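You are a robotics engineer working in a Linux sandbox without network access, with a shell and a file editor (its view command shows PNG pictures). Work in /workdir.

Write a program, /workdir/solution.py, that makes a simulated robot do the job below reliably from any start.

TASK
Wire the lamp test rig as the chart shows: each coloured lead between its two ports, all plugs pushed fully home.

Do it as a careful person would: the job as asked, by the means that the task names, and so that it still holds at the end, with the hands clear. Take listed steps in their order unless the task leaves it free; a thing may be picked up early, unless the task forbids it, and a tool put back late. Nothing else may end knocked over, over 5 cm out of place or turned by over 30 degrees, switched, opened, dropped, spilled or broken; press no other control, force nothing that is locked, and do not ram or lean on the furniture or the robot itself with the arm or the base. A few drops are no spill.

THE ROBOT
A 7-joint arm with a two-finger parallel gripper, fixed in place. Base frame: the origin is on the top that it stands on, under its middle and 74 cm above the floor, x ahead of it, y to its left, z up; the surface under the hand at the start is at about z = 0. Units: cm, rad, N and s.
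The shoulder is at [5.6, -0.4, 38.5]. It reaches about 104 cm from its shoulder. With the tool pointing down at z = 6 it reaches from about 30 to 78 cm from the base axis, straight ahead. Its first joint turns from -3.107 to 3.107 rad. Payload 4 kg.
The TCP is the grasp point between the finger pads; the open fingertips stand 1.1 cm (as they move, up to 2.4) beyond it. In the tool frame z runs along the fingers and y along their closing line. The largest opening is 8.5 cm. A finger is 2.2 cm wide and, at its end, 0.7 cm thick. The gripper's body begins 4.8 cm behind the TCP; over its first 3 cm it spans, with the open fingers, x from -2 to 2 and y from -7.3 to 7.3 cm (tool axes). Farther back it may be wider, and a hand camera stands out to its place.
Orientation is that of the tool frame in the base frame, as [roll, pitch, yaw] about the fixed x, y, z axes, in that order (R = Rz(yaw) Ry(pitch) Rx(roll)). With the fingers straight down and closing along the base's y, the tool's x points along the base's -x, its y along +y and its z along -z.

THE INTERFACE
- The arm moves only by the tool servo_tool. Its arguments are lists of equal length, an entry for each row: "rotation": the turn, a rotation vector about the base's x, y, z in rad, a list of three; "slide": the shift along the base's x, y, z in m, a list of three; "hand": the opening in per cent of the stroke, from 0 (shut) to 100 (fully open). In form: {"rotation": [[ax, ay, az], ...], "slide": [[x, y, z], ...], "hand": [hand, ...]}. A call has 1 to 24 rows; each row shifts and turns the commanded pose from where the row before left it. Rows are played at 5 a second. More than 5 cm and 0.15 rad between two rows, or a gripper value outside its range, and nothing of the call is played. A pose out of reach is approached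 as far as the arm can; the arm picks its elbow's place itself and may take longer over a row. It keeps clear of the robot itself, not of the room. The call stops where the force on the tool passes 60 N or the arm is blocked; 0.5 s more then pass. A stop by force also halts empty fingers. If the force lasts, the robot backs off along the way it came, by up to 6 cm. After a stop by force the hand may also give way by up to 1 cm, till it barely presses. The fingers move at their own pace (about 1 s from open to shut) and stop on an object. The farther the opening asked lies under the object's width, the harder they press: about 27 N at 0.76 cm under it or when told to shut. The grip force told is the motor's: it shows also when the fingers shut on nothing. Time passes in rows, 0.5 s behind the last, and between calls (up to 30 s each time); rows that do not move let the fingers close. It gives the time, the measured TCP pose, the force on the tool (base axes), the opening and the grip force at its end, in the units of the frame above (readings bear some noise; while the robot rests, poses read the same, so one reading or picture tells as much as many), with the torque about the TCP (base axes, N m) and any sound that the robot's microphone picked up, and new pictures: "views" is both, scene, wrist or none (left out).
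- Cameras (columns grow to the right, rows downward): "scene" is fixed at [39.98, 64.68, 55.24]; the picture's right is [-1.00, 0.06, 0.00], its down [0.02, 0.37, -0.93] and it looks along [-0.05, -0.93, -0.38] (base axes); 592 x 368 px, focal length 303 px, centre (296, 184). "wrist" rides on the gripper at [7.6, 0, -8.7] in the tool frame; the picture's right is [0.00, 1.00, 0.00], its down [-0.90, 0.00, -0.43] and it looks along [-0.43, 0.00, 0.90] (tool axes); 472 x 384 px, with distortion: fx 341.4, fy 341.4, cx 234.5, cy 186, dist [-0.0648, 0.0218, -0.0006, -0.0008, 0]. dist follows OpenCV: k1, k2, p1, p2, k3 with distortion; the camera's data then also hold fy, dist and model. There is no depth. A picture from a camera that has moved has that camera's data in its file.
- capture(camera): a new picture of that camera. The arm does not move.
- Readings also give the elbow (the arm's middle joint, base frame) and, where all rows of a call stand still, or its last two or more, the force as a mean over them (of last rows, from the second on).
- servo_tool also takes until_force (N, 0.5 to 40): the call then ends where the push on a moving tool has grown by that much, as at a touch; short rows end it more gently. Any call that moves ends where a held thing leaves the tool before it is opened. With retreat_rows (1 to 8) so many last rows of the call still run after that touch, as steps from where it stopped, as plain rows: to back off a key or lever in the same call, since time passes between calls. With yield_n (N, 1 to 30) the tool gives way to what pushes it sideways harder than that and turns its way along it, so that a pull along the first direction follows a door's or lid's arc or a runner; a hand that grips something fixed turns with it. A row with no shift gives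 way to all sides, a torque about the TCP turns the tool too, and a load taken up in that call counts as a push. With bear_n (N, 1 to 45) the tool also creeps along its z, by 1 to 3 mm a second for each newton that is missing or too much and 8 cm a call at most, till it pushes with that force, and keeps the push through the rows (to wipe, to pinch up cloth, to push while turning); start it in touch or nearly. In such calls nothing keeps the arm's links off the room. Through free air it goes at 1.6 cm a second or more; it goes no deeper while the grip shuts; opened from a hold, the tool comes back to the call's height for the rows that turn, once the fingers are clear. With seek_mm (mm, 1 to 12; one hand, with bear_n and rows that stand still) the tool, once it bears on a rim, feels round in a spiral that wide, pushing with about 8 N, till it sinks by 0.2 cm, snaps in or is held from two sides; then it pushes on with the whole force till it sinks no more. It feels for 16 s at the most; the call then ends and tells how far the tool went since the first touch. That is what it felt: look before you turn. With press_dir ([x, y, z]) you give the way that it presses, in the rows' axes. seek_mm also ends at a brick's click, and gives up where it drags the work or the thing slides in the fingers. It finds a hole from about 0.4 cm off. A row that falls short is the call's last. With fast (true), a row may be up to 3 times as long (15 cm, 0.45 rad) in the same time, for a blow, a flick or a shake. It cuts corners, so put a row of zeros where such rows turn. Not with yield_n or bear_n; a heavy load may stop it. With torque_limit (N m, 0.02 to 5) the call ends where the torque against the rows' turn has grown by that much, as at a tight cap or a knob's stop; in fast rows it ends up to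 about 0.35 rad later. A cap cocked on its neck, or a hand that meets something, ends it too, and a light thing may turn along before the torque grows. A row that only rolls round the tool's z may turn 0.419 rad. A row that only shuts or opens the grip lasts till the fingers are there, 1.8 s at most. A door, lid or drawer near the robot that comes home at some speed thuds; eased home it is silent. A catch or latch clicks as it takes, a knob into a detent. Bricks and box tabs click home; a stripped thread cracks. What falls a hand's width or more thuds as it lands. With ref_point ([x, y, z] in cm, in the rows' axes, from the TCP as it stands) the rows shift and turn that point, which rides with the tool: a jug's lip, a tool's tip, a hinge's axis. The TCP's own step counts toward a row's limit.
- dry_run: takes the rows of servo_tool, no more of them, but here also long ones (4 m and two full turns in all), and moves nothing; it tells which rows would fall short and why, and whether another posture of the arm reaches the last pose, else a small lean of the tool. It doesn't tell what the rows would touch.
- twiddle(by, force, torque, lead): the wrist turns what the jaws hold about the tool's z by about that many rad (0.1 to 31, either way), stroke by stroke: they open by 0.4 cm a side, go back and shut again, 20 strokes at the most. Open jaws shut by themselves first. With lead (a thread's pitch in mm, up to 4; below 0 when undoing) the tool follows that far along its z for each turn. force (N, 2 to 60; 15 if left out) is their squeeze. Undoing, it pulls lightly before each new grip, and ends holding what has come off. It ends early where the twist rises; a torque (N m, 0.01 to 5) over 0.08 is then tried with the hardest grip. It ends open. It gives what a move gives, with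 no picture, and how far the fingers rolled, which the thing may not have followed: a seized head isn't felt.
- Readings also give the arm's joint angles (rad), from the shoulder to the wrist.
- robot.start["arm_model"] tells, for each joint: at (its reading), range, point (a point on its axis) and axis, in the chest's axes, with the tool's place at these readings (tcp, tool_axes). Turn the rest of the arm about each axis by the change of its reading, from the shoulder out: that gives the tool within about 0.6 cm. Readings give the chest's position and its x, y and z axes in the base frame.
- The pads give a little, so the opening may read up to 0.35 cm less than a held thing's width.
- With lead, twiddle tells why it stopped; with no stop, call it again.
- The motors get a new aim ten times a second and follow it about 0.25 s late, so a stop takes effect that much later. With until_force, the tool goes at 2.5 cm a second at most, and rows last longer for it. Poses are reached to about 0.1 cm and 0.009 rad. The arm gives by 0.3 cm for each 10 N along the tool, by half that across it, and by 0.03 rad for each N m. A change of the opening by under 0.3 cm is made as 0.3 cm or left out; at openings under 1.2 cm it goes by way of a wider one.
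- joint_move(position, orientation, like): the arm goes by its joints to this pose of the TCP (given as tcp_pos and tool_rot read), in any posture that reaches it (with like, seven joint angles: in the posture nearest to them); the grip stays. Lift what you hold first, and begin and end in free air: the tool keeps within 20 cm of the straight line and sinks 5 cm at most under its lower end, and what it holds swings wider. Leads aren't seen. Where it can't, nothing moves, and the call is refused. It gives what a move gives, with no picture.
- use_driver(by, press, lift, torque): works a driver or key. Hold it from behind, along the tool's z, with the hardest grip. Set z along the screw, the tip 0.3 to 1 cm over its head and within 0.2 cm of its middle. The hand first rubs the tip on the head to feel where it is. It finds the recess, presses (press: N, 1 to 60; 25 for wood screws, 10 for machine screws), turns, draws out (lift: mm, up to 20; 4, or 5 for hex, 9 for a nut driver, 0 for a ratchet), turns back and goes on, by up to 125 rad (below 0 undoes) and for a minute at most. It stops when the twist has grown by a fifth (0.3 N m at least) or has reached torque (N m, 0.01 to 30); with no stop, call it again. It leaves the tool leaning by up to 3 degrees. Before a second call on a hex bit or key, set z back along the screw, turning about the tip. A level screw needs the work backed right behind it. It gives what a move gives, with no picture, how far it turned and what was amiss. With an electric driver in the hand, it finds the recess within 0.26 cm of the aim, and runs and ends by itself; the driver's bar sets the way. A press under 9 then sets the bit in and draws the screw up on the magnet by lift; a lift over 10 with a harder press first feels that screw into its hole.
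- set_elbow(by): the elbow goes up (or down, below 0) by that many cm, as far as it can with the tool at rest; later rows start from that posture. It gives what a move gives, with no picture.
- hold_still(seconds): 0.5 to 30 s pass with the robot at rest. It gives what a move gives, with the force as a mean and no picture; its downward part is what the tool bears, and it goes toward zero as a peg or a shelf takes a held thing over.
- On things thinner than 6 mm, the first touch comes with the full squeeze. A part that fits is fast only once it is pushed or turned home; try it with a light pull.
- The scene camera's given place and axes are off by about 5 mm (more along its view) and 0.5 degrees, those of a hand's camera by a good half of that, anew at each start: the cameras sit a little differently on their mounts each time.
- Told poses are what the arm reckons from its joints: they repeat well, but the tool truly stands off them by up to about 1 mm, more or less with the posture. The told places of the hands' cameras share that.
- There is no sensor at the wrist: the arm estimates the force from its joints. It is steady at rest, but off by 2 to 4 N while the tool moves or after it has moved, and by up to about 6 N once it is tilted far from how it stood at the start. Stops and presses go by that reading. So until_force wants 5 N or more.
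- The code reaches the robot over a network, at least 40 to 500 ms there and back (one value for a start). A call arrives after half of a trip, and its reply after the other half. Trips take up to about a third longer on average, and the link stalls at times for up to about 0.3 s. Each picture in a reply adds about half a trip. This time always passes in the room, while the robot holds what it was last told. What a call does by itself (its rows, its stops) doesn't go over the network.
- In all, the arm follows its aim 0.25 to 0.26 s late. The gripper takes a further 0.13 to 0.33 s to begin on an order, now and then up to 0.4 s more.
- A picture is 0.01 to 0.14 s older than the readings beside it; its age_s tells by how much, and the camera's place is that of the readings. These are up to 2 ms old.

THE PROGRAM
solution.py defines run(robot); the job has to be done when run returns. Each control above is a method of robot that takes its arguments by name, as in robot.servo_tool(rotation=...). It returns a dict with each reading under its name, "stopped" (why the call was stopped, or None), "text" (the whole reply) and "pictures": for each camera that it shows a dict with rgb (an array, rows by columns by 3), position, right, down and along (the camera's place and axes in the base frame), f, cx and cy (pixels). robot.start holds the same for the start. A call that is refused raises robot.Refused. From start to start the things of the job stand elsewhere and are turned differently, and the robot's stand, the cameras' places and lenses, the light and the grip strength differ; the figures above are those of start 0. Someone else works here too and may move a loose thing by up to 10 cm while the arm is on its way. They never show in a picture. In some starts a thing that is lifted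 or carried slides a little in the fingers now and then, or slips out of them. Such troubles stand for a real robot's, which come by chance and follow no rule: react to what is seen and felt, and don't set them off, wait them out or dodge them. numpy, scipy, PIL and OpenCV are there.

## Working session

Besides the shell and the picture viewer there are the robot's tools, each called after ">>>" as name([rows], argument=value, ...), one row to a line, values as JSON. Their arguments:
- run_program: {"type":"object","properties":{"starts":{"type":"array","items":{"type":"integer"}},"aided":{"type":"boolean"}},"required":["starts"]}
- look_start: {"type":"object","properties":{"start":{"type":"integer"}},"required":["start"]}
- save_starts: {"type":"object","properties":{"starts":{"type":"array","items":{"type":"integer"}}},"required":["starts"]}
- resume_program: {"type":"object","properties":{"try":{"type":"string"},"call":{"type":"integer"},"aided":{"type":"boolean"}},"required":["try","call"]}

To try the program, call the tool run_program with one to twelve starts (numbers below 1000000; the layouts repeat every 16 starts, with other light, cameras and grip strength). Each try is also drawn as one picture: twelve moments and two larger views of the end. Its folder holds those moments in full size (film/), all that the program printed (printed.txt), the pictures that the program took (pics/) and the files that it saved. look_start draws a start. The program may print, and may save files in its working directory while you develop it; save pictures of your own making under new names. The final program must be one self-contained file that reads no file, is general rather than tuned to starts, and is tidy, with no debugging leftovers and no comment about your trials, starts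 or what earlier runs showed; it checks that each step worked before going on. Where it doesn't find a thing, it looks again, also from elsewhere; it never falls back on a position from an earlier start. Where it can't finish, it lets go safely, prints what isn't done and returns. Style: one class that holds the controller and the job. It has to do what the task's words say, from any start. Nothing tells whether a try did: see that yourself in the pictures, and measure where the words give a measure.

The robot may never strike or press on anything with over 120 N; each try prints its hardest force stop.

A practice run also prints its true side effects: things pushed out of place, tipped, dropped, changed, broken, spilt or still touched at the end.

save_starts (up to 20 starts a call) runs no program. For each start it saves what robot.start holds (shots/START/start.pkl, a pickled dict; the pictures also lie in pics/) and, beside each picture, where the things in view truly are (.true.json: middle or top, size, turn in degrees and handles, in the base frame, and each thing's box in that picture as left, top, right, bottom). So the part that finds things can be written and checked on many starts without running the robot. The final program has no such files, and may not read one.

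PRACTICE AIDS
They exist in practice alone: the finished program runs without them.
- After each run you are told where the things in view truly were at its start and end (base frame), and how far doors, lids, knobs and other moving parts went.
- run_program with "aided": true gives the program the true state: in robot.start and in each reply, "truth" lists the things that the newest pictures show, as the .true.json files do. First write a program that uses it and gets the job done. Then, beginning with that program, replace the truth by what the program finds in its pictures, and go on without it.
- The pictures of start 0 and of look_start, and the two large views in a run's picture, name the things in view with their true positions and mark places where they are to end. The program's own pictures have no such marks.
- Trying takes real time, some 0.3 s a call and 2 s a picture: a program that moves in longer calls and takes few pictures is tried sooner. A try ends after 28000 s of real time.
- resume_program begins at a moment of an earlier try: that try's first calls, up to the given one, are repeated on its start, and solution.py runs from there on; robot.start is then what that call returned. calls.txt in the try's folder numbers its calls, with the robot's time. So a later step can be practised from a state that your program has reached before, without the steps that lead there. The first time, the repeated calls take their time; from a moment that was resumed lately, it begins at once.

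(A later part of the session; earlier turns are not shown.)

```bash
cd /workdir && cat src/20_rig.py src/25_ports.py src/30_chart.py
```

```text
    # ------------------------------------------------------------------ finding the rig

    @staticmethod
    def top_pattern(cell):
        """Tints of the boxes' tops and the bench around them, with the grid's coordinates."""
        xs = np.arange(-BOX_DEPTH - 1.6, 2.0, cell)
        ys = np.arange(-RIG_END - 1.2, RIG_END + 1.3, cell)
        x, y = np.meshgrid(xs, ys, indexing="ij")
        pattern = np.tile(np.float32(WOOD_TINT), x.shape + (1,))
        for box, tint in enumerate(BOX_TINTS):
            pattern[(abs(y - (box - 2) * BOX_PITCH) < BOX_PITCH / 2) & (abs(x + BOX_DEPTH / 2) < BOX_DEPTH / 2)] = tint
        pattern[(abs(y) < 2.6) & (abs(x + 4.2) < 2.2)] = (0.0, -0.05, 0.35)
        return cv2.GaussianBlur(pattern, (0, 0), 0.7), xs[0], ys[0]

    def match_top(self, view, reach, angles, cell):
        """For each angle the best fit of the rig's top within reach of the frame's origin: (score, place, angle)."""
        features = tints(view.rgb)
        features[..., 2] = 0.5 * (features[..., 2] - np.percentile(features[..., 2], 65))
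        features = cv2.GaussianBlur(features, (0, 0), 0.8) - np.float32(WOOD_TINT)
        pattern, x0, y0 = self.top_pattern(cell)
        rows = np.arange(x0 - reach, 2.0 + reach, cell)
        columns = np.arange(y0 - reach, -y0 + reach, cell)
        fits = []
        for angle in angles:
            axes = turn_z(angle)
            top = sample(view, features, grid(BOX_TOP * EZ, axes[:, 0], axes[:, 1], rows, columns))
            top += np.random.default_rng(0).normal(0, 0.02, top.shape).astype(np.float32)
            _, score, _, (column, row) = cv2.minMaxLoc(cv2.matchTemplate(top, pattern, cv2.TM_CCOEFF_NORMED))
            fits.append((score, axes @ [rows[row] - x0, columns[column] - y0, 0], angle))
        return sorted(fits, key=lambda fit: -fit[0])

    def shift_frame(self, place, angle):
        self.origin = self.origin + turn_z(self.heading) @ place
        self.heading += angle

    def spot_rig(self, view):
        """Search a whole picture for the rig; sets the frame and gives the match's score."""
        self.origin, self.heading = np.zeros(3), 0.0
        _, place, angle = self.match_top(self.place_view(view), 85, np.arange(-np.pi, np.pi, 0.09), 0.8)[0]
        self.shift_frame(place, angle)
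        return self.settle_rig(view)

    def settle_rig(self, view):
        score, place, angle = self.match_top(self.place_view(view), 4, np.linspace(-0.1, 0.1, 21), 0.2)[0]
        self.shift_frame(place, angle)
        return score


    def find_ports(self, view, reach):
        """Pixels of the ports that show clearly within reach of where they are expected, by port number."""
        cell, found = 0.06, {}
        rows, columns = np.arange(-reach - 1.5, reach + 1.5, cell), np.arange(-RIG_END - 3, RIG_END + 3, cell)
        panel = grid(PORT_Z * EZ, EZ, EY, rows, columns)
        shade = sample(view, np.log(view.rgb[..., 1].astype(np.float32) + 20), panel, outside=4.5)
        shade += np.random.default_rng(0).normal(0, 0.02, shade.shape).astype(np.float32)
        radius = np.hypot(*np.mgrid[-20:21, -20:21]) * cell
        disc = cv2.GaussianBlur(np.float32(radius > PORT_RADIUS), (0, 0), 1.5)
        ring = np.float32((radius > 0.45) & (radius < 1.2))
        match = np.pad(np.nan_to_num(cv2.matchTemplate(shade, disc, cv2.TM_CCOEFF_NORMED, mask=ring)), 20)
        for port, y in enumerate(PORT_Y):
            near = (abs(rows) < reach)[:, None] & (abs(columns - y) < min(reach, 2.0))
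            row, column = np.unravel_index(np.argmax(match * near), match.shape)
            patch = match[row - 1:row + 2, column - 1:column + 2]
            if patch.size == 9 and patch.max() == match[row, column] > 0.75:
                point = panel[row, column] + cell * (vertex(patch[:, 1]) * EZ + vertex(patch[1]) * EY)
                outline = project(view, point + PORT_RADIUS * np.array([EY, -EY, EZ, -EZ]))
                if np.all((outline > 2) & (outline < np.array(view.rgb.shape[1::-1]) - 3)):
                    found[port] = project(view, point)
        return found

    def fit_rig(self, sightings):
        """Fit the rig's place and the hand camera's mount to the ports seen; gives the typical miss in pixels."""
        def misses(values):
            self.origin, self.heading, self.mount = np.array([*values[:2], 0]), values[2], values[3:]
            errors = [project(self.place_view(view), [0, PORT_Y[port], PORT_Z]) - pixel for view, port, pixel in sightings]
            return np.concatenate([np.ravel(errors) / 0.4, self.mount / MOUNT_DOUBT])

        start = np.array([*self.origin[:2], self.heading, *self.mount])
        best = least_squares(misses, start, x_scale=[1, 1, 0.05, *MOUNT_DOUBT], loss="soft_l1")
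        return 0.4 * np.median(abs(misses(best.x)[:2 * len(sightings)]))

    def calibrate(self):
        """Sight the ports from several sides to measure the rig's place and the camera's mount."""
        sightings = []
        for y, distance, yaw, slant in ((0, 33, 0, 0.62), (0, 20, 0, 0.7), (-13, 20, 0, 0.7), (-11, 23, 0.7, 0.75),
                                        (13, 20, 0, 0.7), (11, 23, -0.7, 0.75)):
            view = self.look(self.vantage(np.array([0, y, PORT_Z]), distance, yaw, slant, rise=0.05))
            found = self.find_ports(view, 2.0 if len(sightings) < 12 else 1.0)
            sightings += [(view, port, pixel) for port, pixel in found.items()]
            miss = self.fit_rig(sightings) if len(sightings) >= 4 else np.inf
        return len(sightings) >= 20 and miss < 0.5

    # ------------------------------------------------------------------ reading the chart

    @staticmethod
    def chart_ports(ink):
        """Centres and radius of the chart's row of ten port discs, supply first, or None."""
        depth = cv2.distanceTransform(np.uint8(ink > 0.33), cv2.DIST_L2, 5)
        count, _, stats, centres = cv2.connectedComponentsWithStats(np.uint8(depth > 3.6))
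        width, height, area = stats[1:, 2], stats[1:, 3], stats[1:, 4]
        discs = centres[1:][(area >= 3) & (np.maximum(width, height) < np.minimum(1.8 * np.minimum(width, height) + 1, 18))]
        for last in discs:
            for first in discs[discs[:, 0] > last[0] + 200]:
                along = (last - first) / np.linalg.norm(last - first)
                row = discs[abs((discs - first) @ [along[1], -along[0]]) < 4]
                row = row[np.argsort(-row[:, 0])]
                gaps = np.linalg.norm(np.diff(row, axis=0), axis=1)
                if len(row) == len(PORT_Y) and gaps.max() < 1.6 * gaps.min():
                    return row, np.median([depth[round(v), round(u)] for u, v in row]) + 0.5
        return None

    def read_chart(self, view):
        """The two ports of each lead, from the colour of the line that leaves each disc; None if unclear."""
        paper = cv2.blur(cv2.morphologyEx(view.rgb, cv2.MORPH_CLOSE, np.ones((31, 31))), (15, 15))
        share = (view.rgb.astype(np.float32) + 6) / (paper.astype(np.float32) + 6)
        ink = 1 - share.min(-1)
        row = self.chart_ports(ink)
        if row is None:
            return None
        centres, radius = row
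        across = (centres[0] - centres[-1]) / np.linalg.norm(centres[0] - centres[-1])
        up = np.array([across[1], -across[0]])
        chart, names = {}, list(CHART_TINTS)
        for port, centre in enumerate(centres):
            lines = []
            for height in np.linspace(1.4, 3.0, 9) * radius:
                u, v = np.round(centre + height * (up + np.linspace(-0.7, 0.7, 41)[:, None] * across)).astype(int).T
                u, v = np.clip(u, 0, ink.shape[1] - 1), np.clip(v, 0, ink.shape[0] - 1)
                darkest = np.argmax(ink[v, u])
                lines.append(share[v[darkest], u[darkest]])
            red, green, blue = np.median(lines, axis=0)
            tint = np.log([red / green, blue / green])
            if min(red, green, blue) > 0.7:
                return None
            chart.setdefault(min(names, key=lambda name: np.linalg.norm(tint - CHART_TINTS[name])), []).append(port)
        return chart if sorted(map(len, chart.values())) == [2] * len(names) else None

    def learn_chart(self):
        for x, y, pitch in ((-8, 0, 0.4), (-8, -6, 0.4), (-8, 6, 0.4), (-4, 0, 0.4), (-11, 0, 0.5), (-11, 0, 0.3)):
            self.chart = self.read_chart(self.look([x, y, 40, 0, pitch, 0])) or {}
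            if self.chart:
                return True
        return False
```

```bash
cd /workdir && cat src/40_bench.py src/50_grasp.py
```

```text
    # ------------------------------------------------------------------ finding plugs and cables

    def covered(self, view):
        """Mask of the picture's parts that show the fingers, the rig or plugs in their ports."""
        mask = np.zeros(view.rgb.shape[:2], np.uint8)
        blocks = [((-BOX_DEPTH - 1, -RIG_END - 0.2, 0), (0.1, RIG_END + 0.2, BOX_TOP + 0.2))]
        blocks += [((0, PORT_Y[port] - 0.8, PORT_Z - 0.8), (4.0, PORT_Y[port] + 0.8, PORT_Z + 0.8)) for port in self.filled]
        for low, high in blocks:
            for y in np.arange(low[1], high[1], 2.0):
                corners = np.array([(a, b, c) for a in (low[0], high[0]) for b in (y, min(y + 2, high[1]))
                                    for c in (low[2], high[2])])
                if np.all((corners - view.position) @ view.axes[:, 2] > 1):
                    cv2.fillConvexPoly(mask, cv2.convexHull(np.int32(project(view, corners))), 1)
        pose = self.from_base(*view.tcp)
        mask[int(project(view, pose[:3] + tool_axes(*pose[3:]) @ [1.3, 0, 0])[1]):] = 1
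        return mask

    def map_bench(self, view, height=PLUG_RADIUS):
        """Plan view of the bench: how much each cell looks like each lead, where bulky things are, what is seen."""
        cells = grid([*MAP_CORNER, height], EX, EY, *(np.arange(size) * CELL for size in MAP_SHAPE))
        seen = sample(view, self.covered(view).astype(np.float32), cells, outside=1.0) == 0
        tint = sample(view, tints(cv2.GaussianBlur(view.rgb, (0, 0), 0.6)), cells)
        middle = seen & (cells[..., 0] > 0) & (cells[..., 0] < BENCH_EDGE) & (abs(cells[..., 1]) < RIG_END + 2)
        if middle.sum() > 4000:
            self.wood = np.median(tint[middle], axis=0)
        warm, cool, light = np.moveaxis(tint - self.wood, -1, 0)
        darkness = -light - backdrop(-light, seen, 2.6)
        colours = {"red": ramp(warm, 0.18, 0.4) * ramp(cool, -0.2, -0.05),
                   "yellow": ramp(-cool, 0.2, 0.45) * ramp(warm, -0.25, -0.1),
                   "green": ramp(-warm, 0.2, 0.42) * ramp(-cool, -0.2, -0.08),
                   "blue": ramp(cool, 0.33, 0.45) * ramp(cool - backdrop(cool, seen, 2.6), 0.1, 0.2)}
        hued = cv2.dilate(np.max(list(colours.values()), axis=0), np.ones((5, 5)))
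        dark = ramp(darkness + 2 * np.minimum(cool, 0.25), 0.45, 0.7) * ramp(darkness, 0.1, 0.25) * (1 - hued)
        gleam = cv2.morphologyEx(dark, cv2.MORPH_CLOSE, np.ones((11, 11))) * ramp(cool, 0.1, 0.2) * (1 - hued)
        colours["black"] = np.maximum(dark, gleam)
        solid = np.max([colours["red"], colours["yellow"], ramp(-light, 0.5, 0.7) * ramp(cool, 0.1, 0.2)], axis=0)
        solid = cv2.morphologyEx(solid, cv2.MORPH_CLOSE, np.ones((7, 7)))
        cores = seen & (cells[..., 0] < BENCH_EDGE) & (backdrop(solid, seen, 3.0) > 0.5)
        bulky = (cv2.dilate(np.uint8(cores), np.ones((41, 41))) > 0) & (solid > 0.1)
        return SimpleNamespace(colours={name: np.float32(share * (seen & ~bulky)) for name, share in colours.items()},
                               seen=seen, bulky=bulky, cells=cells, view=view)

    @staticmethod
    def plug_pattern():
        """Weights for a plug that points along the rows: its parts count for it, the same colour beside it against."""
        along, across = np.mgrid[-50:51, -16:17] * CELL
        across = abs(across)
        body = (abs(along) < BODY / 2) & (across < PLUG_RADIUS)
        sleeve = (along <= -BODY / 2) & (along > -2.4) & (across < 0.35)
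        cable = (along <= -2.4) & (across < 0.22)
        beside = (abs(along) < 2.3) & (across < 1.15) & ~body & ~sleeve & ((across > 0.25) | (along < 0))
        ahead = (along > 2.9) & (across < 0.5)
        parts = ((body, 0.62), (sleeve, 0.2), (cable, 0.18), (beside, -0.7), (ahead, -0.12))
        return cv2.GaussianBlur(np.float32(sum(weight * part / part.sum() for part, weight in parts)), (0, 0), 0.8)

    def find_plugs(self, plan, colour):
        """Loose plugs of a colour, best first: the body's middle, the direction of the cable and a score."""
        own, pattern, plugs = plan.colours[colour], self.plug_pattern(), []
        others = np.max([share for name, share in plan.colours.items() if name != colour], axis=0)
        evidence = np.maximum(own, 0.35 * np.maximum(others, np.float32(~plan.seen)))
        bulk = cv2.blur(own, (13, 13))
        for _ in range(10):
            _, peak, _, spot = cv2.minMaxLoc(bulk)
            if peak < 0.55:
                break
            cv2.circle(bulk, spot, round(1.3 / CELL), 0, -1)

            def fit(angle):
                c, s = np.cos(angle), np.sin(angle)
                turn = np.array([[c, s], [-s, c]])
                patch = cv2.warpAffine(evidence, np.c_[turn, spot - turn @ [26, 66]], (53, 133),
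                                       flags=cv2.INTER_LINEAR | cv2.WARP_INVERSE_MAP)
                _, score, _, corner = cv2.minMaxLoc(cv2.matchTemplate(patch, pattern, cv2.TM_CCORR))
                return score, angle, (spot + turn @ (np.array(corner) - [10, 16]))[::-1]

            rough = max(map(fit, np.arange(0, 2 * np.pi, 0.13)), key=lambda f: f[0])
            score, angle, cell = max(map(fit, rough[1] + np.linspace(-0.12, 0.12, 13)), key=lambda f: f[0])
            place = np.array([*(MAP_CORNER + cell * CELL), plan.cells[0, 0, 2]])
            if score > 0.55:
                plugs.append(SimpleNamespace(colour=colour, place=place, yaw=wrap(angle + np.pi), score=score,
                                             radius=PLUG_RADIUS))
        plugs.sort(key=lambda plug: -plug.score)
        return [plug for k, plug in enumerate(plugs)
                if all(np.linalg.norm(plug.place - better.place) > 1.3 for better in plugs[:k])]

    # ------------------------------------------------------------------ planning a grasp

    def fixed_points(self, plan=None):
        """Points on all that the hand must not touch: the rig, the plugs in it and bulky things on the bench."""
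        along, back = np.arange(-RIG_END, RIG_END + 0.1, 0.5), np.arange(-BOX_DEPTH, 0, 0.5)
        heights = np.linspace(0.3, BOX_TOP + 0.3, 8)
        parts = [grid(0 * EX, EY, EZ, along, heights), grid(heights[-1] * EZ, EX, EY, back[::3], along[::2]),
                 grid(RIG_END * EY, EX, EZ, back, heights), grid(-RIG_END * EY, EX, EZ, back, heights),
                 grid((BOX_TOP + 2.4) * EZ, EX, EY, [-5, -3], along[::2])]
        for port, height in product(self.filled, (-PLUG_RADIUS, PLUG_RADIUS)):
            parts.append(grid([0, PORT_Y[port], PORT_Z + height], EX, EY, [0.5, 1.5, 2.5, 3.2], [-0.65, 0.65]))
            parts.append(grid([0, PORT_Y[port], PORT_Z + height / 2], EX, EY, [4, 5], [0]))
        if plan is not None:
            spots = plan.cells[::6, ::6][plan.bulky[::6, ::6]]
            parts += [spots, spots + 3 * EZ]
        return np.concatenate([part.reshape(-1, 3) for part in parts])

    @staticmethod
    def loose_points(plan, target):
        """Points on the leads other than the target: all of them, and those that stand higher than a cable."""
        offset = plan.cells - target.place
        along, across = offset @ level(target.yaw), abs(offset @ level(target.yaw + np.pi / 2))
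        is_plug = target.radius == PLUG_RADIUS
        itself = (abs(along) < 3.6) & (across < target.radius + 0.45)
        body = (abs(along) < BODY / 2) & (across < target.radius - 0.2)
        every, high = np.zeros((2, *MAP_SHAPE), bool)
        for colour, share in plan.colours.items():
            mask = (share > 0.6) & (plan.cells[..., 0] < BENCH_EDGE)
            if colour == target.colour:
                mask &= ~itself
            elif colour == "black":
                mask &= ~(is_plug & (along < -1) & (along > -3.4) & (across < 0.4))
            mask = cv2.morphologyEx(np.uint8(mask), cv2.MORPH_OPEN, np.ones((3, 3)))
            every |= mask > 0
            high |= cv2.morphologyEx(mask, cv2.MORPH_OPEN, np.ones((10, 10))) > 0
            high |= (mask > 0) & (cv2.dilate(np.uint8(body & (mask > 0)), np.ones((45, 45))) > 0)
        return [plan.cells[::2, ::2][mask[::2, ::2]] * [1, 1, 0] for mask in (every, high)]

    @staticmethod
    def grasp_pose(target, shift, flip, pitch, roll, opening, floor):
        """The pose that has the target between the pads and the fingertips floor above the bench, and its depth."""
        axes = tool_axes(target.yaw + flip, pitch, roll)
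        lowest = 1.1 * abs(axes[2, 0]) + (opening / 2 + 0.72) * abs(axes[2, 1])
        depth = (floor + lowest - target.radius) / axes[2, 2]
        middle = target.place * [1, 1, 0] + target.radius * EZ + shift * level(target.yaw)
        return np.array([*(middle + depth * axes[:, 2]), target.yaw + flip, pitch, roll]), depth

    def best_grasp(self, plan, target, options, least_depth, accept=lambda grasp: True):
        """The first of the options (shift, flip, pitch, roll, opening, floor) that is in reach and touches nothing."""
        near = lambda points, reach: points[np.linalg.norm((points - target.place)[:, :2], axis=1) < reach]
        fixed = near(self.fixed_points(plan), 18)
        every, high = (near(points, 5) for points in self.loose_points(plan, target))
        for option in options:
            pose, depth = self.grasp_pose(target, *option)
            opening, floor = option[4:]
            if depth < least_depth or clearance(pose, opening, fixed) < 0.3 or not self.reachable(pose):
                continue
            shadow = np.array([*pose[:2], 0, pose[3], 0, 0])
            if clearance(shadow, opening, (high if floor > 2 * CABLE_RADIUS else every) + 0.1 * EZ) < -0.05:
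                continue
            grasp = SimpleNamespace(target=target, option=option, pose=pose, opening=opening, depth=depth)
            if accept(grasp):
                return grasp
        return None

    def plugging_grasp(self, plan, plug, port):
        """A firm grasp with which the plug can be pushed into the port."""
        def fits(grasp):
            held = tool_axes(*grasp.pose[3:]).T @ (plug.place - grasp.pose[:3])
            home = self.socket_pose(port, held, grasp.pose[4], -PIN)
            return (clearance(home, READY_OPENING, self.fixed_points()) > 0.25
                    and self.reachable(self.socket_pose(port, held, grasp.pose[4], 1.5)))

        options = sorted(product((0.15, 0.45), (0.0,), (0, 0.1, -0.08, 0.2, 0.28, 0.35), np.linspace(-0.24, 0.24, 13),
                                 (2.3, 1.9), (0.1,)), key=lambda o: o[0] + abs(o[2]) + 1.5 * abs(o[3]) - 0.2 * o[4])
        underneath = np.array([*plug.place[:2], 0, plug.yaw, 0, 0]) + [*(0.8 * level(plug.yaw)), 0, 0, 0]
        if clearance(underneath, 0.0, self.loose_points(plan, plug)[0] + 0.1 * EZ) < -0.05:
            return None
        return self.best_grasp(plan, plug, options, 0.15, fits)

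    def shifting_grasp(self, plan, plug):
        """Any grasp that will do to carry the plug to a better spot."""
        options = sorted(product((0, 0.6, -0.6, 1.2, -1.2, 1.7, -1.7), (0.0, np.pi), (0, 0.2, -0.2, 0.4, -0.4),
                                 np.linspace(-0.42, 0.42, 13), (2.3, 1.8), (0.08, 0.46)),
                         key=lambda o: 0.3 * abs(o[0]) + 0.05 * o[1] + abs(o[2]) + 1.5 * abs(o[3]) - 0.1 * o[4] + o[5])
        return self.best_grasp(plan, plug, options, -0.08)

    def cable_grasp(self, plan, plug):
        """A pinch on the plug's cable, as near to the plug as there is room."""
        mask = plan.colours[plug.colour] > 0.6
        spots = plan.cells[mask & (plan.cells[..., 0] < BENCH_EDGE - 1)][:, :2]
        place, heading = plug.place[:2] + 2.4 * level(plug.yaw)[:2], plug.yaw
        options = sorted(product((0.0,), (0.0, np.pi), (0, 0.15, -0.15), (0, 0.08, -0.08), (1.6,), (0.02,)),
                         key=lambda o: 0.05 * o[1] + abs(o[2]) + 2 * abs(o[3]))
        for length in range(1, 22):
            ahead = spots - place
            ahead = ahead[(abs(np.linalg.norm(ahead, axis=1) - 1) < 0.15) & (ahead @ level(heading)[:2] > 0.75)]
            if len(ahead) > 3:
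                heading = np.arctan2(*ahead.mean(axis=0)[::-1])
            place = place + level(heading)[:2]
            if len(ahead) > 3:
                piece = SimpleNamespace(colour=plug.colour, place=np.array([*place, CABLE_RADIUS]), yaw=heading,
                                        radius=CABLE_RADIUS, length=length)
                grasp = self.best_grasp(plan, piece, options, -0.05)
                if grasp:
                    return grasp
        return None

    def anchor(self, colour):
        """Where the cable leaves the lead's plug that is in the rig already, or None."""
        return next((np.array([BODY + 1, PORT_Y[port], PORT_Z]) for port, lead in self.filled.items() if lead == colour), None)

    def parking_spot(self, plan, plug):
        """A free place near the plug, within its cable's reach, where it can be taken from straight above."""
        every = self.loose_points(plan, plug)[0] + 0.1 * EZ
        fixed, anchor, spots = self.fixed_points(plan), self.anchor(plug.colour), []
        yaw = self.outward(plug.place) + np.clip(wrap(plug.yaw - self.outward(plug.place)), -2.2, 2.2)
        for x, y in product(np.arange(6, BENCH_EDGE - 3, 0.5), np.arange(-RIG_END, RIG_END, 1.0)):
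            pose = np.array([x, y, 0, yaw, 0, 0])
            distance = np.linalg.norm((pose[:3] - plug.place)[:2])
            slack = anchor is None or np.linalg.norm(pose[:3] + 2.4 * level(yaw) - anchor) < CABLE_LENGTH - 5
            if distance < 14 and slack and self.stretch(pose) < MAX_STRETCH - 1:
                room = min(clearance(pose + [*(k * level(yaw)), 0, 0, 0], 2.3, every) for k in (-0.8, 1.0))
                room = min(room, clearance(pose, 2.3, fixed) - 1.2, 1.0)
                spots.append((room - 0.06 * distance, pose))
        return max(spots, key=lambda spot: spot[0])[1] if spots else None
```

```bash
cd /workdir && cat src/60_handle.py src/70_insert.py src/80_job.py src/dev_run.py data.py show.py
```

```text
    # ------------------------------------------------------------------ taking and putting down

    @staticmethod
    def backed(pose, distance):
        """The pose drawn back along the fingers."""
        return pose - [*(distance * tool_axes(*pose[3:])[:, 2]), 0, 0, 0]

    def find_again(self, view, plug, reach):
        """The plan view of a new picture, and in it the plug that is within reach of where it was."""
        plan = self.map_bench(view)
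        near = [other for other in self.find_plugs(plan, plug.colour)
                if np.linalg.norm(other.place - plug.place) < reach and other.score > 0.62]
        return plan, near[0] if near else None

    def take(self, grasp):
        """Look once more, reach down and close on the target; True if it is held."""
        target, pose = grasp.target, grasp.pose
        view = self.look(self.backed(pose, 7.5), opening=grasp.opening)
        if target.radius == PLUG_RADIUS:
            _, seen = self.find_again(view, target, 0.8)
            if seen is None or abs(wrap(seen.yaw - target.yaw)) > 0.3:
                self.log("moved")
                return False
            self.log("refine", (seen.place - target.place) @ turn_z(target.yaw), wrap(seen.yaw - target.yaw), seen.score)
        self.move(self.backed(pose, 1.5), step=1.0, until_force=8) and self.move(pose, step=0.25, until_force=6, rest=1)
        short = self.pose()[2] - pose[2]
        if short < 0.25:
            self.grip(0.0, views="wrist")
            self.log("grip", short, self.reading["grip_width"], self.reading["grip_force"])
            if self.holds(target.radius):
                return True
        self.log("take failed", short, self.reading["stopped"])
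        self.let_go(grasp.opening)
        return False

    def holds(self, radius):
        width = self.reading["grip_width"]
        return 1.0 < width < 1.5 if radius == PLUG_RADIUS else 0.06 < width < 0.6

    def let_go(self, opening=READY_OPENING):
        self.grip(opening)
        self.move(self.backed(self.from_base(*self.aim), 5), step=1.5, until_force=15)
        self.rise(11)

    def lift(self, pose, height):
        return self.move(self.backed(pose, (height - pose[2]) / -tool_axes(*pose[3:])[2, 2]), step=1.0, until_force=12)

    def put_down(self, grasp, spot):
        """Lay what is held on the bench, its middle at spot (x, y, z, yaw), and let go."""
        shift, flip, pitch = grasp.option[:3]
        there = SimpleNamespace(place=spot[:3], yaw=spot[3], radius=grasp.target.radius)
        pose, depth = self.grasp_pose(there, shift, flip, pitch, 0.0, 1.4, 0.1)
        pose[2] += max(depth - grasp.depth, 0)
        above = np.array([*pose[:2], max(self.pose()[2], pose[2]), *pose[3:]])
        if self.move(above, step=1.0, until_force=12):
            self.move(pose, step=0.4, until_force=6)
        self.let_go()

    def shift_plug(self, plan, plug):
        grasp, spot = self.shifting_grasp(plan, plug), self.parking_spot(plan, plug)
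        if grasp is None or spot is None:
            return False
        self.log("shift", np.array(grasp.option), spot)
        if self.take(grasp):
            self.lift(grasp.pose, 3.0 if plug.place[0] > 6 else 1.0)
            self.put_down(grasp, spot)
        return True

    def pull_cable(self, plan, plug):
        """Draw a plug that cannot be taken into the open by its cable."""
        grasp = self.cable_grasp(plan, plug)
        if grasp is None:
            return False
        piece, anchor = grasp.target, self.anchor(plug.colour)
        goal = piece.place + 6 * level(piece.yaw) + 5 * EX
        goal = np.array([np.clip(goal[0], 12, BENCH_EDGE - 2), np.clip(goal[1], -RIG_END + 2, RIG_END - 2), 0])
        if anchor is not None:
            goal = anchor + (goal - anchor) * min(1, (CABLE_LENGTH - 4 - piece.length) / np.linalg.norm(goal - anchor))
        self.log("pull", piece.place, piece.length, goal)
        if self.take(grasp):
            self.lift(grasp.pose, 1.5)
            self.put_down(grasp, np.array([*goal, np.arctan2(*(goal - plug.place)[1::-1])]))
        return True

    # ------------------------------------------------------------------ plugging in

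    @staticmethod
    def socket_pose(port, held, pitch, gap):
        """The pose that has the pin's tip gap in front of a port; held is the body's middle in the tool frame."""
        middle = np.array([gap + PIN + BODY / 2, PORT_Y[port], PORT_Z])
        return np.array([*(middle - tool_axes(0, pitch, 0) @ held), 0, pitch, 0])

    def give(self, point, force):
        """Shift of a point and turn of the tool, in the base frame, as the joints yield to a force there."""
        model = self.robot.start["arm_model"]
        turn, shift, columns = np.eye(3), np.array(self.reading["chest position"], float), []
        for pivot, axis, rest, angle in zip(model["point"], model["axis"], model["at"], self.reading["joint angles"]):
            columns.append([*np.cross(turn @ axis, point - turn @ pivot - shift) / 100, *turn @ axis])
            joint = Rotation.from_rotvec(np.multiply(axis, angle - rest)).as_matrix()
            turn, shift = turn @ joint, shift + turn @ (pivot - joint @ pivot)
        jacobian = np.transpose(columns)
        twist = jacobian @ (JOINT_GIVE * (force @ jacobian[:3]))
        return 100 * twist[:3], twist[3:]

    def press(self, line, held, force):
        """Push along the port's axis with about this force, aiming off by as much as the arm will yield."""
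        place, axes = self.to_base(np.array([self.pose()[0], *line[1:]]))
        inward = -turn_z(self.heading) @ EX
        pin = place + axes @ (held + TIP * EZ) + inward * (BODY / 2 + PIN / 2)
        shift, turn = self.give(pin, force * inward)
        turn = Rotation.from_rotvec(turn).as_matrix()
        self.play([(pin + shift + turn @ (place - pin), turn @ axes)], rest=2)
        return self.reading["force"] @ -inward

    def insert(self, port, held, pitch):
        touch = self.socket_pose(port, held, pitch, 0.0)
        self.look(self.socket_pose(port, held, pitch, 1.5))
        self.log("standoff", self.pose() - self.socket_pose(port, held, pitch, 1.5), self.held_truth(held))
        self.look(self.socket_pose(port, held, pitch, 0.4), step=0.5)
        error = self.pose() - self.socket_pose(port, held, pitch, 0.4)
        error[0] = 0
        self.move(self.socket_pose(port, held, pitch, -0.35) - error, step=0.15, until_force=6, rest=2, views="wrist")
        self.log("touch", error, self.pose() - touch, self.reading["force"], self.reading["stopped"])
        self.heard, trace = "", []
        line = touch - error
        for force in (6, 8, 11, 14, 17, 20, 22, 24):
            felt = self.press(line, held, force)
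            depth = touch[0] - self.pose()[0]
            trace.append(f"{force}:{felt:.0f}/{depth:.2f}")
            if "snap" in self.heard or (force == 8 and depth < 0.3):
                break
        home = "snap" in self.heard
        if home:
            felt = self.press(line, held, 18)
            trace.append(f"snap:{felt:.0f}/{touch[0] - self.pose()[0]:.2f}")
        self.log(" ".join(trace), self.pose() - touch, self.reading["force"])
        self.press(line, held, 0)
        return home

    def plug_in(self, grasp, port):
        if not self.take(grasp):
            return False
        pose = self.pose()
        axes = tool_axes(*pose[3:])
        middle = grasp.target.place - axes[:, 1] * (axes[:, 1] @ (grasp.target.place - pose[:3]))
        middle += axes[:, 2] * (PLUG_RADIUS - middle[2]) / axes[2, 2]
        held, pitch = axes.T @ (middle - pose[:3]), pose[4]
        self.log("held", held, self.held_truth(held))
        front = self.socket_pose(port, held, pitch, 3.5)
        carried = (self.lift(grasp.pose, 7.3) and self.move([*front[:2], 7.3, *front[3:]], step=1.0, until_force=12)
                   and self.move(front, step=1.0, until_force=8, rest=2, views="wrist"))
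        self.log("front", carried, self.reading["stopped"], self.reading["grip_width"])
        if carried and self.holds(PLUG_RADIUS) and self.insert(port, held, pitch):
            self.filled[port] = grasp.target.colour
            self.grip(READY_OPENING)
            self.move(self.pose() + [0.8, 0, 0, 0, 0, 0], step=0.4, views="wrist")
            self.let_go()
            return True
        if self.holds(PLUG_RADIUS):
            self.move(front, step=0.5, until_force=20)
            self.put_down(grasp, np.array([9, PORT_Y[port], 0, 0]))
        else:
            self.let_go()
        return False

    # ------------------------------------------------------------------ the job

    def open_ports(self, colour):
        return [port for port in self.chart[colour] if port not in self.filled]

    def survey(self):
        """Plan view of the whole bench, and the loose plugs of each unfinished lead."""
        self.rise(11)
        plan = self.map_bench(self.look(self.vantage(np.array([10.0, 0, 0]), 48, 0, 0.08), opening=READY_OPENING))
        return plan, {colour: self.find_plugs(plan, colour)[:len(self.open_ports(colour))]
                      for colour in self.chart if self.open_ports(colour)}

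    def choose(self, plan, plugs):
        """The next plug and its port: finish a begun lead, else clear the bench from the rig outward."""
        def urgency(colour):
            first, second = self.chart[colour]
            nearest = min(plug.place[0] for plug in plugs[colour])
            long_loop = abs(PORT_Y[first] - PORT_Y[second]) < 10 and nearest > 6
            return nearest + 10 * long_loop - 30 * (len(self.open_ports(colour)) == 1) + 4 * self.setbacks[colour]

        colour = min((colour for colour in plugs if plugs[colour]), key=urgency)
        ends, ports = sorted(plugs[colour], key=lambda plug: plug.place[1]), self.open_ports(colour)
        if len(ends) == 1:
            return ends[0], min(ports, key=lambda port: abs(PORT_Y[port] - ends[0].place[1]))

        def merit(k):
            stretch = np.linalg.norm(ends[1 - k].place[:2] - [8, PORT_Y[ports[k]]])
            ease = 2 if self.plugging_grasp(plan, ends[k], ports[k]) else 1 if self.shifting_grasp(plan, ends[k]) else 0
            return stretch + 15 * ease

        k = max((0, 1), key=merit)
        return ends[k], ports[k]

    def step(self):
        wide, plugs = self.survey()
        plug, port = self.choose(wide, plugs)
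        plan, plug = self.find_again(self.look(self.vantage(plug.place, 24, self.outward(plug.place), 0.0)), plug, 3.0)
        if plug is None:
            self.log("lost")
            return
        self.log("==", plug.colour, port, plug.place, plug.yaw, plug.score)
        grasp = self.plugging_grasp(plan, plug, port)
        if grasp:
            self.log("grasp", np.array(grasp.option), grasp.depth)
            done = self.plug_in(grasp, port)
        else:
            done = False
            self.shift_plug(self.merge(wide, plan), plug) or self.pull_cable(self.merge(wide, plan), plug) or self.log("stuck")
        self.setbacks[plug.colour] = 0 if done else self.setbacks[plug.colour] + 1

    @staticmethod
    def merge(wide, close):
        """The close plan view, filled in from the wide one."""
        return SimpleNamespace(
            colours={name: np.where(close.seen, close.colours[name], share) for name, share in wide.colours.items()},
            seen=wide.seen | close.seen, bulky=wide.bulky | close.bulky, cells=close.cells, view=close.view)

    def run(self):
        self.spot_rig(self.make_view(self.robot.start["pictures"]["scene"], on_hand=False))
        overview = np.array([6.0, 0, 40, 0, 0, 0])
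        self.swing(overview)
        self.settle_rig(self.look(overview))
        self.log("chart", self.learn_chart(), "cal", self.calibrate(), self.mount)
        self.setbacks = dict.fromkeys(self.chart, 0)
        for _ in range(25):
            if len(self.filled) == len(PORT_Y):
                break
            self.step()
        self.survey()
        self.log("filled", self.filled)

    def log(self, *a):
        s = " ".join(f"{x:.2f}" if isinstance(x, (float, np.floating)) else str(x) for x in a)
        with open("log.txt", "a") as f: f.write(f"[{self.reading['t']:.0f} #{len(VIEWS)}] {s}\n")
        if a[0] in ("filled",): print(s)

    def held_truth(self, held):
        T = self.reading.get("truth")
        if not T: return ""
        T = T["things"] if isinstance(T, dict) else T
        place, axes = self.tcp_pose()
        P = [(axes.T @ (np.array(t["centre"]) - place) - TIP * EZ, t) for t in T if "banana" in t["name"]]
        if not P: return ""
        p, t = min(P, key=lambda x: np.linalg.norm(x[0]))
        return f"true {p} tilt {t.get('tilt')}"


import pickle, traceback
np.set_printoptions(precision=2, suppress=True, linewidth=200)
VIEWS = []
_make = Wiring.make_view
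def _spy(self, picture, on_hand=True):
    v = _make(self, picture, on_hand); v.truth = self.reading.get("truth"); v.filled = dict(self.filled); v.t = self.reading["t"]; VIEWS.append(v); return v
Wiring.make_view = _spy
_play = Wiring.play
def _spy2(self, *a, **k):
    ok = _play(self, *a, **k)
    if not ok: self.log("   STOP", self.reading["stopped"][:90], self.pose(), self.reading["force"])
    return ok
Wiring.play = _spy2
def run(robot):
    w = Wiring(robot)
    try:
        w.run()
    finally:
        pickle.dump(dict(V=VIEWS, origin=w.origin, heading=w.heading, mount=w.mount, chart=w.chart, start={k: v for k, v in robot.start.items() if k != "pictures"}), open("data.pkl", "wb"))
import pickle,glob,numpy as np,cv2
from types import SimpleNamespace
from mont import mont
np.set_printoptions(precision=2,suppress=True,linewidth=180)
def sets(W):
    for f in sorted(glob.glob('runs/01[45]_*/data.pkl')):
        d=pickle.load(open(f,'rb')); w=W(SimpleNamespace(start=d['start'])); w.origin,w.heading=d['origin'],d['heading']
        yield f.split('/')[1],w,{v.tag:w.place_view(v) for v in d['V']}
def bgr(x): return np.ascontiguousarray(x[...,::-1])
def cal(w,V):
    S=[]
    for tag in ['c0','c3','c2','c4','c1','c5']:
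        v=w.place_view(V[tag]); f=w.find_ports(v,2.0 if len(S)<12 else 1.0); S+=[(v,p,x) for p,x in f.items()]; w.fit_rig(S)
    for v in V.values(): w.place_view(v)
def true_plugs(w,V):
    out={}
    for v in V.values():
        T=v.truth['things'] if isinstance(v.truth,dict) else v.truth
        for t in T:
            if 'banana' in t['name']:
                p=turn_z(-w.heading)@(np.array(t['centre'])-w.origin); out[(t['name'].split()[0],p[1]>0)]=p
    return out
from lib import turn_z
from lib import CELL,MAP_CORNER,sample
COL=dict(red=(0,0,255),yellow=(0,220,255),green=(0,200,0),blue=(255,80,0),black=(40,40,40))
def draw(plan,plugs=(),both=True):
    im=np.full(plan.seen.shape+(3,),235.); im[~plan.seen]=170; im[plan.bulky]=(200,160,200)
    for c,m in plan.colours.items(): im=im*(1-m[...,None])+m[...,None]*np.array(COL[c])
    im=im.astype(np.uint8); raw=bgr(sample(plan.view,plan.view.rgb,plan.cells))
    for p in plugs:
        d=np.array([np.cos(p.yaw),np.sin(p.yaw)]); n=np.array([-d[1],d[0]])
        pts=np.array([p.place[:2]+a*d+b*n for a,b in [(1.4,.65),(-1.4,.65),(-2.8,0),(-1.4,-.65),(1.4,-.65)]])
        q=np.int32(((pts-MAP_CORNER)/CELL)[:,::-1]*16)
        for x in (im,raw): cv2.polylines(x,[q],True,(255,0,255),1,cv2.LINE_AA,4)
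        cv2.putText(im,f'{p.score:.2f}',tuple(int(k) for k in q[0]//16+[0,-12]),0,0.45,(120,0,120),1)
    return (raw,im)
def load(run,W):
    f=glob.glob(f'runs/{run}*/data.pkl')[0]
    d=pickle.load(open(f,'rb')); w=W(SimpleNamespace(start=d['start'])); w.origin,w.heading,w.mount,w.chart=d['origin'],d['heading'],d['mount'],d['chart']
    return w,[None]+[w.place_view(v) for v in d['V']]
import sys
from solution import *; from data import *
# show.py run cols scale crop(x0,x1,y0,y1|-) idx...
w,V=load(sys.argv[1],Wiring); c=sys.argv[4]; idx=[int(i) for i in sys.argv[5:]]
sl=np.s_[:,:] if c=='-' else (lambda a:np.s_[a[2]:a[3],a[0]:a[1]])([int(x) for x in c.split(',')])
mont([bgr(V[i].rgb[sl]) for i in idx],'v/a.png',int(sys.argv[2]),float(sys.argv[3]),[str(i) for i in idx])
```

```bash
cd /workdir && cat runs/016_start0/log.txt | cut -c1-220 | head -120; cat mont.py; python show.py 016 6 3 180,290,170,340 25 38 51 59 67 88
```

```text
[29 #9] chart True cal True [ 0.14 -0.16  0.03 -0.    0.    0.  ]
[37 #11] == yellow 3 [  3.02 -18.8    0.65] 1.63 0.78
[37 #11] shift [0.   0.   0.   0.28 1.8  0.08] [ 11.   -21.75   0.     1.55   0.     0.  ]
[43 #12] refine [-0.07  0.12  0.  ] -0.02 0.85
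[51 #12] grip 0.01 1.33 26.90
[55 #12]    STOP stopped in row 10: the force on the tool changed by as much as was asked; the commanded po [  9.48 -21.23   1.36   1.56  -0.01   0.05] [-1.5, 0.0, -0.8]
[70 #14] == yellow 6 [ 2.36 13.44  0.65] -1.34 0.84
[70 #14] shift [ 1.7   0.    0.   -0.35  1.8   0.08] [ 7.   21.25  0.   -1.34  0.    0.  ]
[74 #15] refine [ 0.13 -0.14  0.  ] 0.00 0.79
[80 #15] take failed 0.32 None
[94 #17] == blue 9 [ 7.93 16.4   0.65] -1.56 0.89
[94 #17] grasp [0.15 0.   0.   0.   2.3  0.1 ] 0.55
[98 #18] refine [-0.08 -0.09  0.  ] 0.00 0.85
[104 #18] take failed 0.29 None
[117 #20] == yellow 6 [ 2.34 13.44  0.65] -1.36 0.84
[117 #20] shift [ 1.7   0.    0.   -0.35  1.8   0.08] [ 7.   21.25  0.   -1.36  0.    0.  ]
[122 #21] refine [ 0.15 -0.16  0.  ] 0.02 0.77
[130 #21]    STOP stopped in row 2: the held thing left the tool; the commanded pose is now the measured one [ 3.06 11.67  1.22 -1.36 -0.01 -0.35] [-1.2, 1.4, 0.3]
[130 #21] grip 0.24 0.00 20.70
[130 #21] take failed 0.24 stopped in row 2: the held thing left the tool; the commanded pose is now the measured one
[144 #23] == blue 9 [ 7.91 16.4   0.65] -1.56 0.89
[144 #23] grasp [0.15 0.   0.   0.   2.3  0.1 ] 0.55
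[149 #24] refine [-0.08 -0.08  0.  ] 0.00 0.84
[156 #24] grip -0.06 1.27 26.90
[156 #24] held [-0.14  0.   -0.59] true [-0.4   0.04 -0.64] tilt 90
[166 #24] front True None 1.27
[167 #25] standoff [ 0.01  0.04 -0.03 -0.   -0.   -0.  ] true [-0.38 -0.02 -0.62] tilt 90
[171 #26] touch [ 0.   -0.02  0.01 -0.   -0.   -0.  ] [-0.28 -0.07  0.01  0.    0.   -0.  ] [0.5, -0.9, -0.6] None
[181 #26] 6:2/0.43 8:5/0.50 11:4/0.82 14:10/0.99 17:13/1.04 20:11/1.46 snap:15/1.47 [-1.47 -0.04 -0.02  0.01  0.01  0.  ] [14.8, -2.2, -2.5]
[198 #28] == blue 4 [12.03 -8.04  0.65] 1.19 0.82
[198 #28] shift [ 0.6   0.    0.   -0.    2.3   0.46] [10.   -0.75  0.    1.19  0.    0.  ]
[202 #29] refine [-0.06  0.07  0.  ] -0.02 0.78
[210 #29] grip 0.03 1.27 26.50
[230 #31] == blue 4 [10.29 -1.38  0.65] 0.80 0.89
[230 #31] grasp [0.15 0.   0.   0.   2.3  0.1 ] 0.55
[234 #32] refine [-0.15  0.06  0.  ] -0.02 0.85
[241 #32] grip -0.01 1.27 26.40
[241 #32] held [-0.25 -0.   -0.54] true [-0.59  0.   -0.59] tilt 90
[250 #32] front True None 1.27
[252 #33] standoff [ 0.09 -0.03  0.    0.01  0.   -0.  ] true [-0.57  0.01 -0.54] tilt 90
[256 #34] touch [ 0.    0.04 -0.01  0.01  0.   -0.  ] [-0.17 -0.1   0.03 -0.   -0.01  0.  ] [1.9, 0.4, -0.5] None
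[267 #34] 6:3/0.27 8:5/0.34 11:3/0.70 14:10/0.82 17:13/0.88 20:15/0.94 22:12/1.33 snap:13/1.33 [-1.33 -0.04  0.    0.    0.    0.01] [13.4, -0.8, -0.8]
[283 #36] == yellow 3 [  9.62 -21.42   0.65] 1.76 0.83
[283 #36] grasp [0.15 0.   0.   0.   2.3  0.1 ] 0.55
[289 #37] refine [-0.05  0.06  0.  ] 0.00 0.86
[296 #37] grip -0.06 1.27 27.40
[296 #37] held [-0.1  -0.   -0.57] true [-0.42 -0.02 -0.62] tilt 90
[309 #37] front True None 1.27
[311 #38] standoff [ 0.05 -0.01 -0.07 -0.   -0.    0.  ] true [-0.47 -0.07 -0.54] tilt 90
[315 #39] touch [ 0.   -0.02 -0.02 -0.   -0.    0.  ] [-0.17 -0.06 -0.01 -0.    0.   -0.  ] [1.7, 0.7, 0.0] None
[326 #39] 6:3/0.27 8:5/0.34 11:2/0.66 14:8/0.78 17:11/0.85 20:14/0.91 22:10/1.34 snap:13/1.32 [-1.32 -0.05 -0.03  0.01  0.01  0.  ] [13.0, -1.1, 0.5]
[343 #41] == yellow 6 [ 1.91 14.77  0.65] -0.86 0.75
[343 #41] shift [ 1.7   0.    0.4  -0.07  1.8   0.08] [ 7.   15.25  0.   -0.86  0.    0.  ]
[347 #42] refine [ 0.04 -0.08  0.  ] 0.00 0.74
[354 #42] grip -0.06 1.27 27.50
[372 #44] == yellow 6 [ 6.91 15.36  0.65] -0.84 0.89
[372 #44] grasp [0.15 0.   0.   0.   2.3  0.1 ] 0.55
[375 #45] refine [-0.09 -0.1   0.  ] 0.00 0.84
[383 #45] grip -0.08 1.36 26.70
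[383 #45] held [-0.24 -0.   -0.61] true [-0.48 -0.04 -0.66] tilt 90
[393 #45] front True None 1.36
[395 #46] standoff [ 0.08 -0.1  -0.19 -0.    0.   -0.  ] true [-0.46 -0.06 -0.7 ] tilt 90
[400 #47] touch [ 0.   -0.12 -0.12 -0.    0.   -0.  ] [-0.23 -0.04 -0.    0.   -0.    0.  ] [1.2, -1.1, -1.4] None
[411 #47] 6:3/0.31 8:5/0.41 11:3/0.78 14:7/0.92 17:10/1.01 20:13/1.05 22:8/1.46 snap:10/1.46 [-1.46 -0.07 -0.04  0.    0.    0.01] [10.5, -2.3, 0.1]
[427 #49] == black 1 [ 15.42 -21.76   0.65] 1.60 0.88
[427 #49] grasp [0.15 0.   0.   0.   2.3  0.1 ] 0.55
[432 #50] refine [0.08 0.01 0.  ] 0.00 0.84
[439 #50] grip -0.09 1.27 26.90
[439 #50] held [-0.04  0.   -0.62] true [-0.32  0.05 -0.67] tilt 90
[451 #50] front True None 1.27
[452 #51] standoff [ 0.02 -0.01 -0.19  0.    0.    0.  ] true [-0.29 -0.07 -0.61] tilt 90
[457 #52] touch [ 0.   -0.01 -0.14  0.    0.    0.  ] [-0.27 -0.07  0.   -0.   -0.   -0.  ] [1.8, -0.2, -0.2] None
[466 #52] 6:4/0.38 8:2/0.73 11:7/0.87 14:10/0.90 17:12/0.98 20:10/1.42 snap:15/1.42 [-1.42 -0.06  0.02  0.   -0.   -0.  ] [15.0, 1.0, -0.3]
[482 #54] == black 5 [16.1  11.93  0.65] -1.49 0.86
[482 #54] shift [ 0.    0.    0.   -0.    2.3   0.46] [ 7.5  12.25  0.   -1.49  0.    0.  ]
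[486 #55] refine [-0.01 -0.05  0.  ] 0.00 0.81
[494 #55] grip -0.09 1.27 27.10
[515 #57] == black 5 [ 7.54 12.29  0.65] -1.19 0.87
[515 #57] grasp [0.15 0.   0.   0.   2.3  0.1 ] 0.55
[519 #58] refine [-0.05 -0.11  0.  ] 0.00 0.82
[526 #58] grip -0.08 1.27 26.90
[526 #58] held [-0.21 -0.   -0.61] true [-0.38 -0.03 -0.76] tilt 82
[538 #58] front True None 1.27
[539 #59] standoff [-0.   -0.   -0.23 -0.    0.   -0.01] true [-0.33 -0.06 -0.74] tilt 82
[544 #60] touch [ 0.    0.02 -0.18 -0.    0.   -0.01] [-0.19 -0.03  0.11  0.   -0.    0.  ] [2.2, 1.0, 1.3] None
[546 #60] 6:4/0.22 8:6/0.23 [-0.23 -0.02  0.13  0.01  0.    0.01] [6.3, -1.0, 3.3]
[566 #62] == black 5 [8.98 4.99 0.65] -0.69 0.75
[566 #62] shift [ 0.    0.    0.   -0.    2.3   0.46] [ 7.5   3.25  0.   -0.69  0.    0.  ]
[569 #63] refine [-0.21 -0.03  0.  ] 0.00 0.73
[577 #63] grip -0.10 1.33 27.10
[594 #65] == black 5 [7.59 3.51 0.65] -0.54 0.82
[594 #65] grasp [0.15 0.   0.   0.   2.3  0.1 ] 0.55
[596 #66] refine [-0.12 -0.13  0.  ] 0.04 0.75
[604 #66] grip -0.09 1.27 27.00
[604 #66] held [-0.16 -0.   -0.6 ] true [-0.38  0.02 -0.75] tilt 79
[612 #66] front True None 1.27
[614 #67] standoff [-0.11 -0.   -0.2  -0.    0.   -0.  ] true [-0.29 -0.06 -0.8 ] tilt 79
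[618 #68] touch [ 0.    0.03 -0.21 -0.    0.   -0.  ] [-0.12 -0.05  0.12 -0.   -0.01 -0.  ] [2.0, 0.9, 1.0] None
[621 #68] 6:4/0.15 8:5/0.19 [-0.19 -0.03  0.16  0.01  0.   -0.  ] [5.1, -1.1, 2.8]
[643 #70] == black 5 [8.9  4.61 0.65] -0.65 0.78
[643 #70] grasp [0.15 0.   0.   0.   2.3  0.1 ] 0.55
[645 #71] refine [-0.18 -0.04  0.  ] 0.00 0.73
[651 #71]    STOP stopped in row 8: the force on the tool changed by as much as was asked; the commanded pos [ 8.89  4.54  0.21 -0.65  0.   -0.  ] [-0.6, 1.4, 2.5]
[653 #71] grip 0.11 1.27 26.80
[653 #71] held [-0.01  0.   -0.5 ] true [-0.36  0.02 -0.65] tilt 82
[661 #71] front True None 1.27
[663 #72] standoff [-0.12  0.03 -0.02  0.    0.   -0.  ] true [-0.32 -0.03 -0.62] tilt 82
[667 #73] touch [ 0.    0.05 -0.02  0.    0.   -0.  ] [-0.19 -0.06  0.18  0.   -0.   -0.  ] [3.9, 1.2, 2.4] None
[670 #73] 6:6/0.23 8:7/0.27 [-0.27 -0.06  0.17  0.    0.    0.  ] [7.4, 0.2, 1.9]
[678 #73]    STOP stopped in row 9: the force on the tool changed by as much as was asked; the commanded pos [ 8.95  2.14  0.39  0.    0.01 -0.  ] [-1.2, 1.7, 2.3]
[690 #75] == black 5 [8.95 3.41 0.65] -0.50 0.76
[690 #75] shift [ 0.    0.    0.   -0.    2.3   0.08] [ 7.5   3.25  0.   -0.5   0.    0.  ]
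[693 #76] refine [-0.27 -0.03  0.  ] 0.00 0.69
[700 #76] grip 0.03 1.40 26.90
[717 #78] == black 5 [7.42 3.38 0.65] -0.48 0.83
[717 #78] grasp [0.15 0.   0.   0.   2.3  0.1 ] 0.55
[720 #79] refine [-0.13 -0.04  0.  ] 0.01 0.76
[727 #79] grip -0.08 1.27 26.60
[727 #79] held [ 0.03 -0.   -0.6 ] true [-0.14 -0.01 -0.75] tilt 83
[735 #79] front True None 1.27
import sys,cv2,numpy as np,glob,os
def mont(files,out,cols=3,scale=1.0,labels=None):
    ims=[]
    for i,f in enumerate(files):
        m=cv2.imread(f) if isinstance(f,str) else f.copy()
        if scale!=1: m=cv2.resize(m,None,fx=scale,fy=scale,interpolation=cv2.INTER_CUBIC if scale>1 else cv2.INTER_AREA)
        lab=labels[i] if labels else (os.path.basename(f)[:-4] if isinstance(f,str) else str(i))
        cv2.putText(m,lab,(4,14),0,0.5,(0,0,0),3); cv2.putText(m,lab,(4,14),0,0.5,(0,255,255),1)
        ims.append(m)
    h=max(m.shape[0] for m in ims); w=max(m.shape[1] for m in ims)
    rows=(len(ims)+cols-1)//cols
    M=np.zeros((rows*h,cols*w,3),np.uint8)
    for i,m in enumerate(ims): M[i//cols*h:i//cols*h+m.shape[0],i%cols*w:i%cols*w+m.shape[1]]=m
    cv2.imwrite(out,M)
if __name__=='__main__':
    mont(sys.argv[4:],sys.argv[1],int(sys.argv[2]),float(sys.argv[3]))
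```

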